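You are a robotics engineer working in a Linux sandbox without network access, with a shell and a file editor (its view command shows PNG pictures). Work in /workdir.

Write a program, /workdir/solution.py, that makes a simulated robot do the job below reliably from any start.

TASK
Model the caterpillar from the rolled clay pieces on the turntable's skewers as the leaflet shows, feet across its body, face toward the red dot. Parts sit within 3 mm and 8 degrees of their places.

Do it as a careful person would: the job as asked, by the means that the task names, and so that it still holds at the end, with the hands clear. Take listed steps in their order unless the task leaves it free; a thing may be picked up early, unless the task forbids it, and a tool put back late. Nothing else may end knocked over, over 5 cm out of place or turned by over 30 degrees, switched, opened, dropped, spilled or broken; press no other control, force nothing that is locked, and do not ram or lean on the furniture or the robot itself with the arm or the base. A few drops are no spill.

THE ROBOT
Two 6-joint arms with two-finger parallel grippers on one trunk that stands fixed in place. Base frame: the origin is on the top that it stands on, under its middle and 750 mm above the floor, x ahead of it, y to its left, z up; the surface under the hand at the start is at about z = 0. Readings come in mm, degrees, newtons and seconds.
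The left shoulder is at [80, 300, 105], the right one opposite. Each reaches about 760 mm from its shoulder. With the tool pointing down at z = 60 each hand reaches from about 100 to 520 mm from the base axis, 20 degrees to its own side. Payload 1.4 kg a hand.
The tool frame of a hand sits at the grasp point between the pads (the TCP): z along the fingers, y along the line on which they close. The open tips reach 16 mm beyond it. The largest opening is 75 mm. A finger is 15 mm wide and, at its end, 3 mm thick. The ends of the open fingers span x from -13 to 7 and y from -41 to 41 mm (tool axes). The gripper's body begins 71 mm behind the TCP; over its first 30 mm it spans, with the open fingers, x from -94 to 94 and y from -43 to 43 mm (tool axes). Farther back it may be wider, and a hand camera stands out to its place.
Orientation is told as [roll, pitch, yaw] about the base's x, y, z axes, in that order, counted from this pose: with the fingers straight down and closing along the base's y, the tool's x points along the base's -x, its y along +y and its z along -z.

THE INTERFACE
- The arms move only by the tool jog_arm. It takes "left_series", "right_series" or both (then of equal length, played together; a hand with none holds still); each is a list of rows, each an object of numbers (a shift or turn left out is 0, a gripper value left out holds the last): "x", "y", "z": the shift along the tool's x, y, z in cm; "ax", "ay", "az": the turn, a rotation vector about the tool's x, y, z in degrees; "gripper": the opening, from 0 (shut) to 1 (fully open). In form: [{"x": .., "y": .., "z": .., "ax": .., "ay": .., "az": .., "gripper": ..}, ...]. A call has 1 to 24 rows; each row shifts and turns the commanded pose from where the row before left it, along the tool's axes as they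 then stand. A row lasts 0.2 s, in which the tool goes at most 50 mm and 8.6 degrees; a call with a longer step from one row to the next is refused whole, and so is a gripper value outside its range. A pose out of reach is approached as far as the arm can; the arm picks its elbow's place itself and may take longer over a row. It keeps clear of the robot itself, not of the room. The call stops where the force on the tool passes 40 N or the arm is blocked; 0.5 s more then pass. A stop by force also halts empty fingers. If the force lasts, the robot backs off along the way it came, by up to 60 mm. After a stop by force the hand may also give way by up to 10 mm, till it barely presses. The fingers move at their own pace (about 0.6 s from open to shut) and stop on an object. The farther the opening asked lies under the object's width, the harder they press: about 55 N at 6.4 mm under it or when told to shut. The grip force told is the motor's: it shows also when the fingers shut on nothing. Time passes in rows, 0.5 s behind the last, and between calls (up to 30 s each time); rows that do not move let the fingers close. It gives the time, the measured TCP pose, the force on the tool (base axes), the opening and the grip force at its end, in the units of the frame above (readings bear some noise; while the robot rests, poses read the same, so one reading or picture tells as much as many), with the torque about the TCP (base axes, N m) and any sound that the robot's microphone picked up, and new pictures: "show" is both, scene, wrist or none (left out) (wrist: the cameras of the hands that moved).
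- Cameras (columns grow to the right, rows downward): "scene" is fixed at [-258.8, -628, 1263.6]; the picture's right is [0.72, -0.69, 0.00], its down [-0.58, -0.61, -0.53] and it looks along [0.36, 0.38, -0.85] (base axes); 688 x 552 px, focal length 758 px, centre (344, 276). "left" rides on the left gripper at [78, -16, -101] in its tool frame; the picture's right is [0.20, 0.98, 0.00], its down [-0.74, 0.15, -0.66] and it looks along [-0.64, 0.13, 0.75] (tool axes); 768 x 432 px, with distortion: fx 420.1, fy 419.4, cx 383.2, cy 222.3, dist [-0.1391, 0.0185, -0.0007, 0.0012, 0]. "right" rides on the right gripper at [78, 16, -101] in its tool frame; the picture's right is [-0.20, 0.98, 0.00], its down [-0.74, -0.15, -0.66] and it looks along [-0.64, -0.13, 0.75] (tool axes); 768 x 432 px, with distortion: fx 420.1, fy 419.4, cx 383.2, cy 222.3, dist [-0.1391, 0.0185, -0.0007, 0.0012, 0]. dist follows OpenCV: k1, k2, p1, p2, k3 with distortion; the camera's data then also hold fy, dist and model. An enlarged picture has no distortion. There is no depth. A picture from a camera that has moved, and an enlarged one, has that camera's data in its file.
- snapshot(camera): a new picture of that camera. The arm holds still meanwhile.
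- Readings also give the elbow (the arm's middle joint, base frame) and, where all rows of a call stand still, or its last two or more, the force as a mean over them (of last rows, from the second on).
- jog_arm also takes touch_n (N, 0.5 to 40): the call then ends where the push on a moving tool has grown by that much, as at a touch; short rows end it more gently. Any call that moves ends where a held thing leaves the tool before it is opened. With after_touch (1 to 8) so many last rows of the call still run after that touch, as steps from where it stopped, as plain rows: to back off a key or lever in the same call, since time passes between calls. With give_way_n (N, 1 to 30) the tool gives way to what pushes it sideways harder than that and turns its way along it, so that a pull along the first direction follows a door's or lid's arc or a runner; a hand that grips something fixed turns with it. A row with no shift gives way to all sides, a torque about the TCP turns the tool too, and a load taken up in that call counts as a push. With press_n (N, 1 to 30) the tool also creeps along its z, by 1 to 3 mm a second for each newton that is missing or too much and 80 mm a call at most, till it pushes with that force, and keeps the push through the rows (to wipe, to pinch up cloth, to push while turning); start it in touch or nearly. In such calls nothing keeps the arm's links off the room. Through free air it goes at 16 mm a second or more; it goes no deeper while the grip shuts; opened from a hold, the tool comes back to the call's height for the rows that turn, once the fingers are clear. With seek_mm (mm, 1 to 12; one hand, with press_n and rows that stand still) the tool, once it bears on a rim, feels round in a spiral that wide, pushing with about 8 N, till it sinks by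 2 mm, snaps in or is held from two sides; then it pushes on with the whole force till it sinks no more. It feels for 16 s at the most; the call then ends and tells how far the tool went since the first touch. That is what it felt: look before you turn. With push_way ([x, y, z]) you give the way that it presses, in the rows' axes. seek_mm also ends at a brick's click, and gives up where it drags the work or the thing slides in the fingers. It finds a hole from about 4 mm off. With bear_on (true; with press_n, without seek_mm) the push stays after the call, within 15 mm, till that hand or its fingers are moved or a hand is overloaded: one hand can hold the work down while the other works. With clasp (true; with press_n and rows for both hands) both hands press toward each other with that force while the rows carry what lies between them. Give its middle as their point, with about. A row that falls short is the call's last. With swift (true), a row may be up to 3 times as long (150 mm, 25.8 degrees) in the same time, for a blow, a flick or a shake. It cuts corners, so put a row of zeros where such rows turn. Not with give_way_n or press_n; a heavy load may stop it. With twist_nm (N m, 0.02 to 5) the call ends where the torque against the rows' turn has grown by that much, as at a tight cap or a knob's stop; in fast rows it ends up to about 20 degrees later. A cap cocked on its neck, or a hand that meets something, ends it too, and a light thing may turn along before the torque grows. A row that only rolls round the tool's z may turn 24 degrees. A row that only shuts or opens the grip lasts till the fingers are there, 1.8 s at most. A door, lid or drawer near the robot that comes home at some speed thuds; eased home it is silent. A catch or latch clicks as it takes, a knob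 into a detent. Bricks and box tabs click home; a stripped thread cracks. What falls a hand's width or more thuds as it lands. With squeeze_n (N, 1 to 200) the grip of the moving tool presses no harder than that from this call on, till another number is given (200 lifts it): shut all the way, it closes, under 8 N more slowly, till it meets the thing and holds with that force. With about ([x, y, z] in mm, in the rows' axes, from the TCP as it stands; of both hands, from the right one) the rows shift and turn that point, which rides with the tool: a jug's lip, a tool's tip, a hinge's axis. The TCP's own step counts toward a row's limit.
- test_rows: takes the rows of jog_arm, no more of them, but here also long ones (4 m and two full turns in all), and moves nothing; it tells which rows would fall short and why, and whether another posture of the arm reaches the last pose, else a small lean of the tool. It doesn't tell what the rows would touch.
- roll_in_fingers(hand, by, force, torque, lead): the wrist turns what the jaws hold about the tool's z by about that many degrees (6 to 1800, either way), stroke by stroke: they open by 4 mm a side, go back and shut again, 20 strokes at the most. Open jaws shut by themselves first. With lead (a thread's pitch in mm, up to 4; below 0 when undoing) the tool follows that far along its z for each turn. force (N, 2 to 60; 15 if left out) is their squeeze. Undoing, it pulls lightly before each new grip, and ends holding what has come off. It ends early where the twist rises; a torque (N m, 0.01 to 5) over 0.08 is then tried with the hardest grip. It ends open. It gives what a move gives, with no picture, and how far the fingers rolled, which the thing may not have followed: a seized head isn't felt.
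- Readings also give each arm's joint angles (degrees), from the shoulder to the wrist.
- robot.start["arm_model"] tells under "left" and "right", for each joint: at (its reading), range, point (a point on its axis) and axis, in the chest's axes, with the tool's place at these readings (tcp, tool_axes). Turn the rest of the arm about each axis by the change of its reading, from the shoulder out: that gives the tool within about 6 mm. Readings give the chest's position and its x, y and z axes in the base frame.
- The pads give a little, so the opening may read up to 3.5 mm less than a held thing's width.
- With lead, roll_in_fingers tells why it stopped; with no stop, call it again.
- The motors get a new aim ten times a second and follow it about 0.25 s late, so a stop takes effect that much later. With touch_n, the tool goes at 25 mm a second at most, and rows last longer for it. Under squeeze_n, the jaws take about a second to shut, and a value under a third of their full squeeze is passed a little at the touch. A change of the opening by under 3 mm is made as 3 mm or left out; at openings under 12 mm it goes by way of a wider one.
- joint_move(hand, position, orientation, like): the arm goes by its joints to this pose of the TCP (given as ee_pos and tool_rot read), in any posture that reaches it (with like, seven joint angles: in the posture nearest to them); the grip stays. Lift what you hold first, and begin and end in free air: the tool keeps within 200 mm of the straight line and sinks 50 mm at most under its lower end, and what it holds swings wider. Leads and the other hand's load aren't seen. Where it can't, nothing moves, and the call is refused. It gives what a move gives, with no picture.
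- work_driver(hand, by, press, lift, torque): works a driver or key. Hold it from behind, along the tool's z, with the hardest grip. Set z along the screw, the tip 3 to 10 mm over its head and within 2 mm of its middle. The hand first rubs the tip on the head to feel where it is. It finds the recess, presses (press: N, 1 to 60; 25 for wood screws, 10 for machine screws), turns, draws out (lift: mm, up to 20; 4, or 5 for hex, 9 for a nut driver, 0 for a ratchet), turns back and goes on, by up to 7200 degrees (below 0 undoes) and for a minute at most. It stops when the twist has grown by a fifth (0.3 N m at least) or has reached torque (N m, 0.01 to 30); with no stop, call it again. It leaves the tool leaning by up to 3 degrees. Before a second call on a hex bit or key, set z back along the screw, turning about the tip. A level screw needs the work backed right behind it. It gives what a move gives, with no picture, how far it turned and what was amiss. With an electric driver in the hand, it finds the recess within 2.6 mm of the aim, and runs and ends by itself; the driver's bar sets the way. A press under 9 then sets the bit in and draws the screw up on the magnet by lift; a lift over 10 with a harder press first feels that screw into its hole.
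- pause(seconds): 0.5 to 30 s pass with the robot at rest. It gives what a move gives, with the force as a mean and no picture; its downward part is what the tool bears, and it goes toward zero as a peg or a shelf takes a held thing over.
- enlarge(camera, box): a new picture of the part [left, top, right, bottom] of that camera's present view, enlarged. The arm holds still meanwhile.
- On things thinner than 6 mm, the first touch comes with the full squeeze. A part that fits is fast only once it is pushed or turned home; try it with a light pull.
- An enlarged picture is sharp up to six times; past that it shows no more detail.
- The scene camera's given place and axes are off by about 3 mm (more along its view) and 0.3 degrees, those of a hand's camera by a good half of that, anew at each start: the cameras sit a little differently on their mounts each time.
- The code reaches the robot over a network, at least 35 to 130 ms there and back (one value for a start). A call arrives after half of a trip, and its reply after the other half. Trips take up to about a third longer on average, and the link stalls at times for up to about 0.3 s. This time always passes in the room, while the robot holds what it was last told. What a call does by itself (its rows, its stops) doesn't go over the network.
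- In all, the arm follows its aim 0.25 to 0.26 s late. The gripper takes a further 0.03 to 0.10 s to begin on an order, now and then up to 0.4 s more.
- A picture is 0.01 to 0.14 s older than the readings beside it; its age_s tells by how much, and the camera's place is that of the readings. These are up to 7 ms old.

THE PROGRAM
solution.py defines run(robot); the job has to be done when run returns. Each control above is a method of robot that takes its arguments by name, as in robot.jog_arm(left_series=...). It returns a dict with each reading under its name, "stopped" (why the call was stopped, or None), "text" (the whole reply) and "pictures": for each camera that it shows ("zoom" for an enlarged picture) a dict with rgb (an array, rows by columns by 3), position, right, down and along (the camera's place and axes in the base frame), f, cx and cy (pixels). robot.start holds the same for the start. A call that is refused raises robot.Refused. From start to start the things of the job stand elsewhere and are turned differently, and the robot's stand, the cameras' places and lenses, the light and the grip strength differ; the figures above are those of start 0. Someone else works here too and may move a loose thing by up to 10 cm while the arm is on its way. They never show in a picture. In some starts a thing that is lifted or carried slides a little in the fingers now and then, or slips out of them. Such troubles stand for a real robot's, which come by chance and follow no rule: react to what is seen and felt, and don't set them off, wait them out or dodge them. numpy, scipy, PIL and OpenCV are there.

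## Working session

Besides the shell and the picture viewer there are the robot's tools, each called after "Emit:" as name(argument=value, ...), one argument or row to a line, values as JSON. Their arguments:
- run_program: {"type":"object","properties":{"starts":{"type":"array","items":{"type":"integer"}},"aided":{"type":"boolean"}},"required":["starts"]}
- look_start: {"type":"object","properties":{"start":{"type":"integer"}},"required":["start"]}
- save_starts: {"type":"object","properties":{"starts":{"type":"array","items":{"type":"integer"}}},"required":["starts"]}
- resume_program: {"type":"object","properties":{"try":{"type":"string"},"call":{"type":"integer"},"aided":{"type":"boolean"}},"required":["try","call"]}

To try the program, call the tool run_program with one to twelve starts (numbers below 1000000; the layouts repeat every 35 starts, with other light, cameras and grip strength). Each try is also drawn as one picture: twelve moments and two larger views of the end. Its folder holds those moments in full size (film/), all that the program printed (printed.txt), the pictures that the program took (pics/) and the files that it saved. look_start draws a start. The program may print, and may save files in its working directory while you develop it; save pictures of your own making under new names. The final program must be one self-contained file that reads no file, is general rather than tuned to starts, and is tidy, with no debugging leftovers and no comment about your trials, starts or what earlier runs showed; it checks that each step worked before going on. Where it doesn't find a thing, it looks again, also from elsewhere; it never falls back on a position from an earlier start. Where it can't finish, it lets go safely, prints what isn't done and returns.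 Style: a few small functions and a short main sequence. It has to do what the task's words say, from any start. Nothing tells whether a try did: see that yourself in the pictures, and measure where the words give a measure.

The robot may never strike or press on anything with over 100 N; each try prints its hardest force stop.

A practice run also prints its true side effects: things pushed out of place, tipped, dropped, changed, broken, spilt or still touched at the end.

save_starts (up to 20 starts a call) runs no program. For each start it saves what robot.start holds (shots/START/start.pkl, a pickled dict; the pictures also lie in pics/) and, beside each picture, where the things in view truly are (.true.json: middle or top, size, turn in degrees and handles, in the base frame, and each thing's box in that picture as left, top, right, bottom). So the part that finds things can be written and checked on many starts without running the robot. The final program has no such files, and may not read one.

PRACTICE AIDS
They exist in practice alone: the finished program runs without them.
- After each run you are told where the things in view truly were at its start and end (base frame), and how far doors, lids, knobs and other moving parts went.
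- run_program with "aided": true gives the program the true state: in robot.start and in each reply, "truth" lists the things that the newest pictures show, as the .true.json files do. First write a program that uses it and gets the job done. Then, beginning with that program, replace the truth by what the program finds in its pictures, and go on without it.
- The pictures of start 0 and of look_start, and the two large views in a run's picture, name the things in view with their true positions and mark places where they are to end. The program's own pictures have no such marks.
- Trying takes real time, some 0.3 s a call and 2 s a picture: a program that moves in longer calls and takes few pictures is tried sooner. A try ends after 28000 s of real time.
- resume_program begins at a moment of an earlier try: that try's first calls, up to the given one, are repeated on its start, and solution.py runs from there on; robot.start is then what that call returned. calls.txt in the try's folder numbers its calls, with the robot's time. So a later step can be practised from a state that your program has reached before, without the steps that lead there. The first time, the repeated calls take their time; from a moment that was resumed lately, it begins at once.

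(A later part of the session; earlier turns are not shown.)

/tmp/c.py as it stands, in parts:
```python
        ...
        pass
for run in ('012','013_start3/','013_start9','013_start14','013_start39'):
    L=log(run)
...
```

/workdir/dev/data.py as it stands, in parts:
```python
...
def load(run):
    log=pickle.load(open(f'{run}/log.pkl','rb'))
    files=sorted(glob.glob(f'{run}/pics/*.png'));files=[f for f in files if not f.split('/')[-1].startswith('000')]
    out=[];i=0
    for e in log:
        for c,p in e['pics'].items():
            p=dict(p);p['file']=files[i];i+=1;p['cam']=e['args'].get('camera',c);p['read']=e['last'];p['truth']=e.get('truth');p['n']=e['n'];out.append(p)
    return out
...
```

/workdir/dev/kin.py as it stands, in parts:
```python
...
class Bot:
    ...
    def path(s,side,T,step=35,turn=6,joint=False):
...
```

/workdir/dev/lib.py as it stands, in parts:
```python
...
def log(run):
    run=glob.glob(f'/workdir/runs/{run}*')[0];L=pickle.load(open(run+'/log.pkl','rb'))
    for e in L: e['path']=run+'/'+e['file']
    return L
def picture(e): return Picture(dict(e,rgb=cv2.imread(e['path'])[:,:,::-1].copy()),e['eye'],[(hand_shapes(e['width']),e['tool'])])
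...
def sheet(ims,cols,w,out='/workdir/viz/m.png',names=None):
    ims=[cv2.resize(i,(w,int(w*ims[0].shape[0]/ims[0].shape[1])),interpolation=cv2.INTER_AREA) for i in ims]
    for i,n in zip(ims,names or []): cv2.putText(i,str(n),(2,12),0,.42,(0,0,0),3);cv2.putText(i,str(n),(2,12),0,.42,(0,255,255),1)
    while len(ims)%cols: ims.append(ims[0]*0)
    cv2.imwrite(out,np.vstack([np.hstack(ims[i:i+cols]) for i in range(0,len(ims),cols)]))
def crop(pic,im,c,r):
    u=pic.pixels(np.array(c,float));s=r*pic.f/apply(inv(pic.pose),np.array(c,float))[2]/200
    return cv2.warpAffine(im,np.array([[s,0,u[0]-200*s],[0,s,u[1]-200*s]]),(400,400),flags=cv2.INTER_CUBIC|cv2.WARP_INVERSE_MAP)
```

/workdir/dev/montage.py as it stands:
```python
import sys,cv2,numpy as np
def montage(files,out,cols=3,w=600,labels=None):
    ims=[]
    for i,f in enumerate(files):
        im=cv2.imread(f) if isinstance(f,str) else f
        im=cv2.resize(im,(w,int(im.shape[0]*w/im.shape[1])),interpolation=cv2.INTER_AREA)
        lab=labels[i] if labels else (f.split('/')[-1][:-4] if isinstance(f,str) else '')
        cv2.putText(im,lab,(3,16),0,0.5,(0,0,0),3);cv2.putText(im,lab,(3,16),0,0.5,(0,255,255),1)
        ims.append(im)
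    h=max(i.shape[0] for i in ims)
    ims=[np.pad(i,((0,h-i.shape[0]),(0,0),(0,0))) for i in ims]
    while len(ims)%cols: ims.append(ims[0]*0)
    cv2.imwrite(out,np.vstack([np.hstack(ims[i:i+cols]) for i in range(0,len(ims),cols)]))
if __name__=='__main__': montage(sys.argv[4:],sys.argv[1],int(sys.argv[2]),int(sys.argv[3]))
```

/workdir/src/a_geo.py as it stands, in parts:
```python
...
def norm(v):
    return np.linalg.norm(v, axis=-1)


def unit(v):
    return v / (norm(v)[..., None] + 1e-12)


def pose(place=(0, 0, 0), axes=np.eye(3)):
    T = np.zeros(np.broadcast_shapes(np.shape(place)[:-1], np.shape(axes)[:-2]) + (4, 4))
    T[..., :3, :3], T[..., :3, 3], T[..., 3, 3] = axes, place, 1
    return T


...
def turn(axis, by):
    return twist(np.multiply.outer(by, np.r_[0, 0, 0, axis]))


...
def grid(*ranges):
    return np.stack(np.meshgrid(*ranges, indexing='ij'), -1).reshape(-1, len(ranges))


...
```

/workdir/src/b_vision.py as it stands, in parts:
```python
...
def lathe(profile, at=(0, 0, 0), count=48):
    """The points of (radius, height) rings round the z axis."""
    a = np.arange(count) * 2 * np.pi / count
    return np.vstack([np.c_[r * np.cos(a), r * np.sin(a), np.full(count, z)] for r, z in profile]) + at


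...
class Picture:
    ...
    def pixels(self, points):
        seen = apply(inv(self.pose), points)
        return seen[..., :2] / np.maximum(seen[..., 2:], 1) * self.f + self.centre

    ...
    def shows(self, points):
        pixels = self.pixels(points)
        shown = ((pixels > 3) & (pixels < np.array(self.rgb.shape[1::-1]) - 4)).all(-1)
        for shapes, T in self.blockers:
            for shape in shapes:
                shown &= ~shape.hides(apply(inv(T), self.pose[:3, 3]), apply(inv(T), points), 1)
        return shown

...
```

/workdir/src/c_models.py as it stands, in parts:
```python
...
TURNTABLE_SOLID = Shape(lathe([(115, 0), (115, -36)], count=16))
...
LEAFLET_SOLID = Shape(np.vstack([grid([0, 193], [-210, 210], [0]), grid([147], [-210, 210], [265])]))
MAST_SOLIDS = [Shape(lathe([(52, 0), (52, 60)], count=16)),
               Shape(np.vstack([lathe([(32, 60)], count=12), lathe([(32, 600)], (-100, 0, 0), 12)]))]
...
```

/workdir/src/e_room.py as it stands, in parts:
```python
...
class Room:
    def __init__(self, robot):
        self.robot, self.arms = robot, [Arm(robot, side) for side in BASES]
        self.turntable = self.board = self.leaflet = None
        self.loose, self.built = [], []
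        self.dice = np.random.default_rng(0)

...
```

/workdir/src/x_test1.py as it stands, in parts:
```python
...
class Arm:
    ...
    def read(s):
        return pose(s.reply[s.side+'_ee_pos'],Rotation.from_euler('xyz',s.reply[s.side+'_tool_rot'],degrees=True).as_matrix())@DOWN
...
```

View /workdir/viz/m.png

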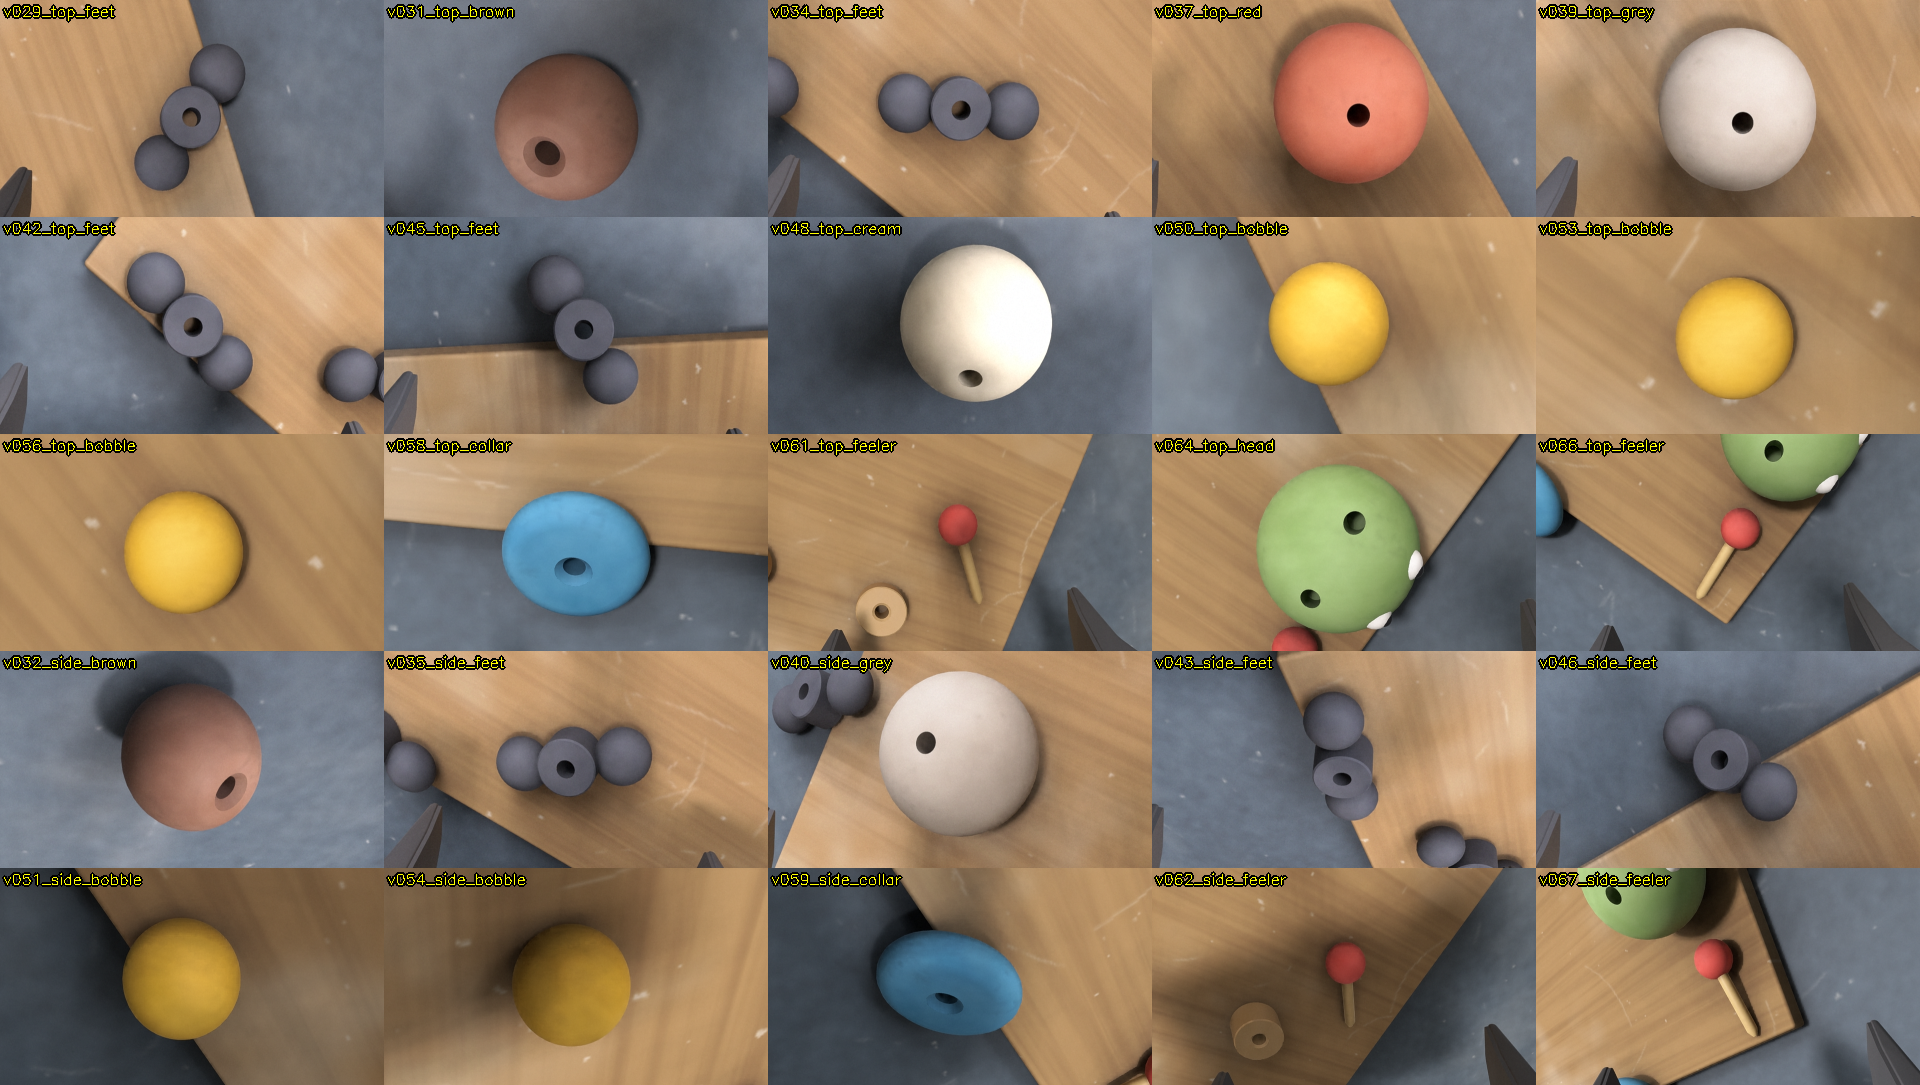

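```bash
cd /workdir; sed -i "s|run=glob.glob(f'/workdir/runs/{run}\*')\[0\]|run=sorted(glob.glob(f'/workdir/runs/{run}*'))[0]|" dev/lib.py; sed -i "s|013_start3/|013_start3|" /tmp/c.py; rm viz/m.png; python3 /tmp/c.py
```

```text
feet 169 [ 98.35  98.63 100.86] [ 0.01 -0.04  4.61] [-0.13  0.08 -0.11  0.03  3.95  4.81]
grey 27 [203.89 187.88 164.34] [0.09 0.13 5.23] [-0.06  0.15  0.05  0.19  4.94  5.38]
red clay ball 33 [198.74 113.13  86.66] [0.57 0.3  4.9 ] [0.39 0.67 0.21 0.36 4.52 5.13]
cream 33 [236.3  233.04 201.98] [0.04 0.14 5.42] [-0.11  0.12  0.02  0.23  5.03  5.51]
brown 41 [139.28  97.12  76.6 ] [0.35 0.24 4.65] [0.21 0.43 0.15 0.3  4.32 4.89]
bobble 112 [232.26 179.18  69.62] [0.23 0.94 5.07] [0.09 0.31 0.63 1.09 4.73 5.27]
collar 42 [ 91.92 154.66 186.58] [-0.52 -0.18  4.98] [-0.67 -0.43 -0.24 -0.12  4.44  5.2 ]
head 33 [151.54 168.35  98.51] [-0.12  0.53  4.93] [-0.19 -0.07  0.41  0.61  4.71  5.2 ]
tt 62 [228.24 218.06 202.03] [0.04 0.06 5.37] [-0.08  0.12  0.    0.14  5.1   5.53]
board 65 [169.1  133.12  92.21] [0.24 0.39 4.86] [0.06 0.31 0.07 0.47 4.57 5.14]
table 28 [116.38 123.57 125.75] [-0.07 -0.03  4.81] [-0.14 -0.01 -0.11  0.01  4.57  4.99]
```

```bash
cd /workdir; cat > /tmp/d.py <<'E'
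exec(open('/workdir/dev/lib.py').read())
K={'feet':(8.8,7,(0,-.04)),'grey':(24.7,24,(.07,.13)),'red clay ball':(22.7,22,(.56,.29)),'cream':(19.6,18.5,(.03,.13)),'brown':(16.6,15.5,(.34,.23)),'bobble':(10.2,9,(.22,.92)),'collar':(19,6,(-.53,-.18)),'head':(24.7,25,(-.12,.52)),'feeler':(8,8,(.85,.1))}
def sample(img,px):
    flat=np.float32(px).reshape(-1,2);n=len(flat);flat=np.resize(flat,(n//4096+1,4096,2))
    return cv2.remap(img,flat,None,cv2.INTER_LINEAR,borderMode=cv2.BORDER_REPLICATE).reshape(-1,img.shape[2])[:n].reshape(*px.shape[:-1],-1)
def detect(pic,k,floor):
    r,h,tint=K[k]
    C=floor+[0,0,h]
    tints=-np.diff(np.log(cv2.GaussianBlur(np.float32(pic.rgb),(0,0),1.5)+3),axis=-1)
    C=C[norm(sample(tints,pic.pixels(C))-tint)<.33]
    ray=unit(C-pic.pose[:3,3]);u=unit(np.cross(ray,[1e-3,0,1]));v=np.cross(ray,u)
    if k=='collar': v=v*np.hypot(ray[:,2],.4*norm(ray[:,:2]))[:,None]
    a=np.arange(20)*np.pi/10;p=pic.pixels(C)
    du,dv=pic.pixels(C+u)-p,pic.pixels(C+v)-p
    d=du[:,None]*np.cos(a)[:,None]+dv[:,None]*np.sin(a)[:,None]
    core,inner,outer=[sample(pic.lab,p[:,None]+d*x) for x in (r*.55,r-1.8,r+2)]
    c=norm(inner-outer);spread=norm(inner-np.median(core,1)[:,None]+0)
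    s=np.sort(c/(c+6),1)[:,:12].mean(1)
    t=np.sort(norm(sample(tints,p[:,None]+d*(r*.65))-tint),1)[:,16]
    s=s-np.maximum(t-.17,0)*2
    out=[]
    while len(s) and s.max()>.25 and len(out)<12:
        i=s.argmax();out.append((s[i],C[i],t[i],np.median(sample(tints,p[i]+d[i]*r*.65),0),np.median(core[i,:,0])));s[norm(C-C[i])<r*1.3]=0
    return out
def furniture(run,L):
    T=pickle.load(open(os.path.dirname(L[0]['path'])+'/truth.pkl','rb'))
    t=[t for t in T if 'turntable' in t['name']][0];TT=pose([*t['centre'][:2],46])@turn(Z,t['yaw'])
    b=[t for t in T if 'board' in t['name']];B=pose([*b[0]['centre'][:2],0])@turn(Z,b[0]['yaw']+90) if b else pose([t['centre'][0]-20,t['centre'][1],0])
    return TT,B,B@pose([168,-20,0])
if __name__=='__main__':
  res={k:([],[]) for k in K};bad=[];names=[]
  for run in ('012','013_start3','013_start9','013_start14','013_start39'):
    L=log(run);TT,B,LF=furniture(run,L)
    for e in L:
        if e['tag']!='survey' and not('wide' in e['tag'] and L.index(e)%3==0): continue
        pic=picture(e);pic.blockers+=[([TURNTABLE_SOLID],TT),([LEAFLET_SOLID],LF),(MAST_SOLIDS,pose())]
        t0=time.time()
        F=grid(np.arange(30,720,2.),np.arange(-740,700,2.),[5.]);F=F[norm(F-pic.pose[:3,3])<750]
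        px=pic.pixels(F);F=F[((px>5)&(px<[763,430])).all(1)];F=F[pic.shows(F+[0,0,8])]
        for k in K:
            T=[np.array(t['centre'],float) for t in e['truth'] if k in t['name']];found=detect(pic,k,F);lim=30 if k in('feet','feeler') else 14
            for c in T:
                if norm(c-pic.pose[:3,3])<700 and pic.shows(c+lathe([(max(K[k][0],lim),0)],count=8)).all():
                    f=max([f for f in found if norm(f[1]-c)<lim],key=lambda f:f[0],default=(0,c,0,[0,0],0));res[k][0].append(f)
                    if f[0]<.5: bad.append(crop(pic,pic.rgb[:,:,::-1].copy(),c,50));names.append(f'MISS {k} {f[0]:.2f}')
            for f in found:
                if all(norm(f[1]-c)>max(lim,K[k][0]*1.6) for c in T):
                    res[k][1].append(f)
                    if f[0]>.5: bad.append(crop(pic,pic.rgb[:,:,::-1].copy(),f[1],50));names.append(f'FP {k} {f[0]:.2f}')
    print(time.time()-t0)
  for k,(a,b) in res.items(): print(k,len(a),np.sort([f[0] for f in a])[:6],np.median([f[0] for f in a]).round(2),'FP',len(b),np.sort([f[0] for f in b])[::-1][:6],np.median([f[3] for f in a],0))
  print(len(bad));idx=np.argsort(names);idx=idx[::max(1,len(idx)//84+1)];sheet([bad[i] for i in idx],12,140,names=[names[i] for i in idx])
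E
python3 /tmp/d.py
```

```text
Traceback (most recent call last):
  File "/tmp/d.py", line 41, in <module>
    T=[np.array(t['centre'],float) for t in e['truth'] if k in t['name']];found=detect(pic,k,F);lim=30 if k in('feet','feeler') else 14
                                                                                ~~~~~~^^^^^^^^^
  File "/tmp/d.py", line 16, in detect
    core,inner,outer=[sample(pic.lab,p[:,None]+d*x) for x in (r*.55,r-1.8,r+2)]
                      ~~~~~~^^^^^^^^^^^^^^^^^^^^^^^
  File "/tmp/d.py", line 5, in sample
    return cv2.remap(img,flat,None,cv2.INTER_LINEAR,borderMode=cv2.BORDER_REPLICATE).reshape(-1,img.shape[2])[:n].reshape(*px.shape[:-1],-1)
           ~~~~~~~~~~~~~~~~~~~~~~~~~~~~~~~~~~~~~~~~~~~~~~~~~~~~~~~~~~~~~~~~~~~~~~~~~~~~~~~~~~~~~~~~~~~~~~~~~~~~~~~~~~~~~~^^^^^^^^^^^^^^^^^^^
ValueError: cannot reshape array of size 0 into shape (0,20,newaxis)
```

```bash
cd /workdir; sed -i 's/reshape(\*px.shape\[:-1\],-1)/reshape(*px.shape[:-1],img.shape[2])/' /tmp/d.py; time python3 /tmp/d.py
```

```text
0.4102349281311035
0.35612010955810547
0.4026639461517334
0.5425310134887695
0.3621795177459717
feet 81 [0.42 0.45 0.47 0.49 0.49 0.5 ] 0.7 FP 506 [0.58 0.58 0.57 0.56 0.55 0.55] [ 0.02 -0.03]
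grey 12 [0.54 0.63 0.63 0.65 0.68 0.69] 0.69 FP 282 [0.52 0.52 0.51 0.49 0.48 0.47] [0.09 0.13]
red clay ball 19 [0.57 0.57 0.6  0.68 0.7  0.71] 0.73 FP 3 [0.31 0.26 0.25] [0.55 0.29]
cream 18 [0.71 0.75 0.76 0.76 0.78 0.79] 0.8 FP 467 [0.67 0.57 0.56 0.55 0.55 0.55] [0.03 0.13]
brown 23 [0.46 0.6  0.61 0.62 0.63 0.65] 0.68 FP 457 [0.58 0.56 0.52 0.51 0.48 0.47] [0.33 0.24]
bobble 35 [0.49 0.55 0.59 0.65 0.65 0.67] 0.78 FP 0 [] [0.23 0.86]
collar 15 [0.57 0.7  0.72 0.73 0.77 0.8 ] 0.81 FP 0 [] [-0.49 -0.18]
head 13 [0.   0.69 0.7  0.72 0.74 0.74] 0.75 FP 0 [] [-0.11  0.53]
feeler 27 [0.58 0.69 0.71 0.73 0.73 0.73] 0.77 FP 0 [] [0.76 0.19]
51
real	0m56.505s
user	1m16.794s
sys	0m3.300s
```

View /workdir/viz/m.png

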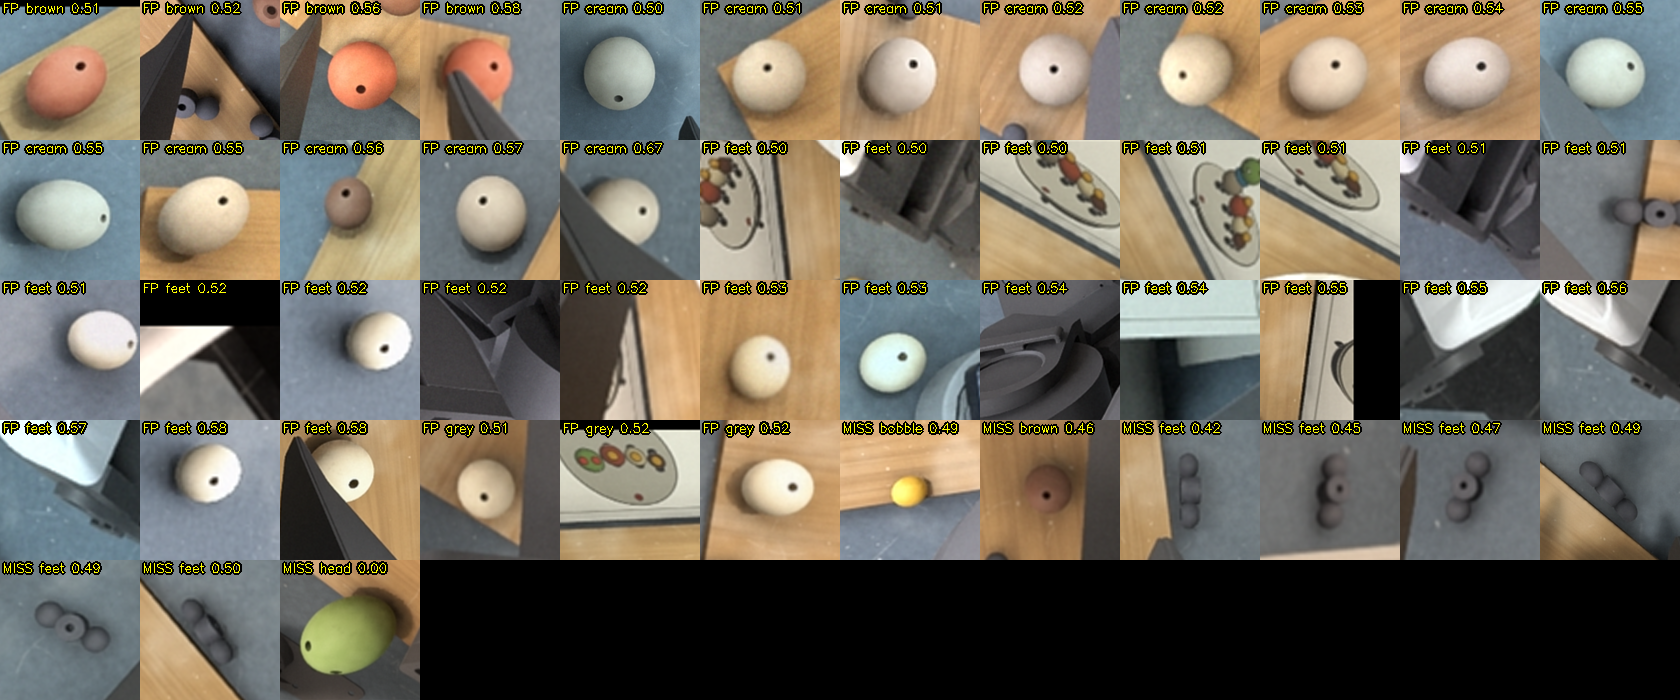

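```bash
cd /workdir/runs; python3 ../dev/montage.py ../viz/m.png 6 320 013*/v*_side_head.png 013*/v*_top_head.png 013*/v*_side_collar.png 013*/v*_side_feet.png 013*/v*_side_bobble.png 013*/v*_side_feeler.png  013_start14/v*top_feet.png  013_start39/v*top_bobble.png 013_start39/v*top_feeler.png
```

```text
(no output)
```

View /workdir/viz/m.png

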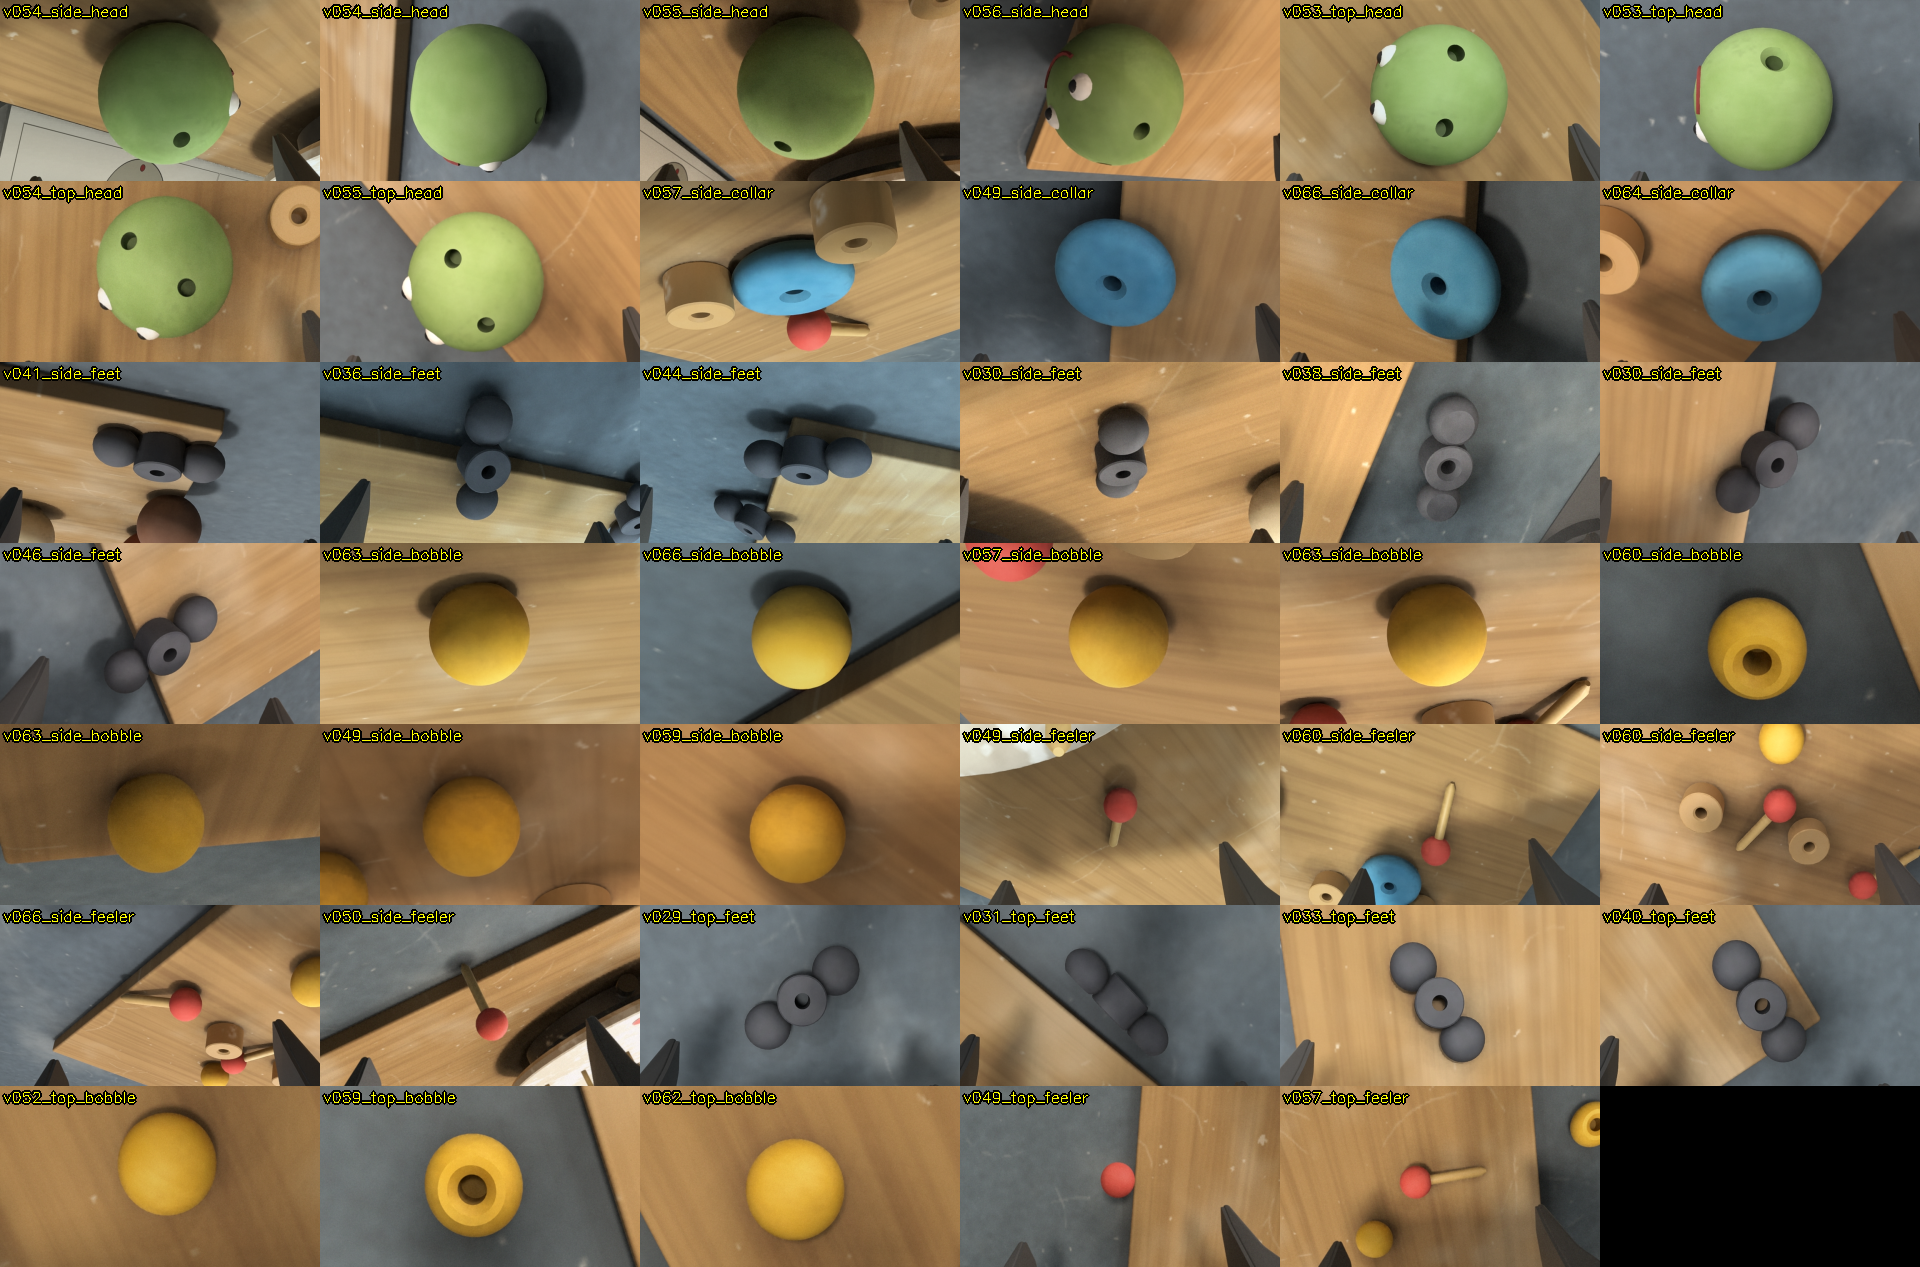

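```bash
cd /workdir; ls; ls src dev runs; wc -l src/*.py
```

```text
dev
pics
runs
shots
solution.py
src
start0
viz
dev:
data.py
kin.py
lib.py
montage.py
vis.py

runs:
002_start1
004_start0
005_start0
006_start18
006_start19
006_start3
007_start24
008_start19
008_start22
008_start25
009_start12
010_start12
011_start17
012_start1
013_start14
013_start3
013_start39
013_start9

src:
a_geo.py
b_vision.py
c_models.py
d_arm.py
e_room.py
x_collect.py
x_test1.py
y_dev.py
  117 src/a_geo.py
  146 src/b_vision.py
   76 src/c_models.py
  120 src/d_arm.py
  105 src/e_room.py
   42 src/x_collect.py
  142 src/x_test1.py
   29 src/y_dev.py
  777 total
```

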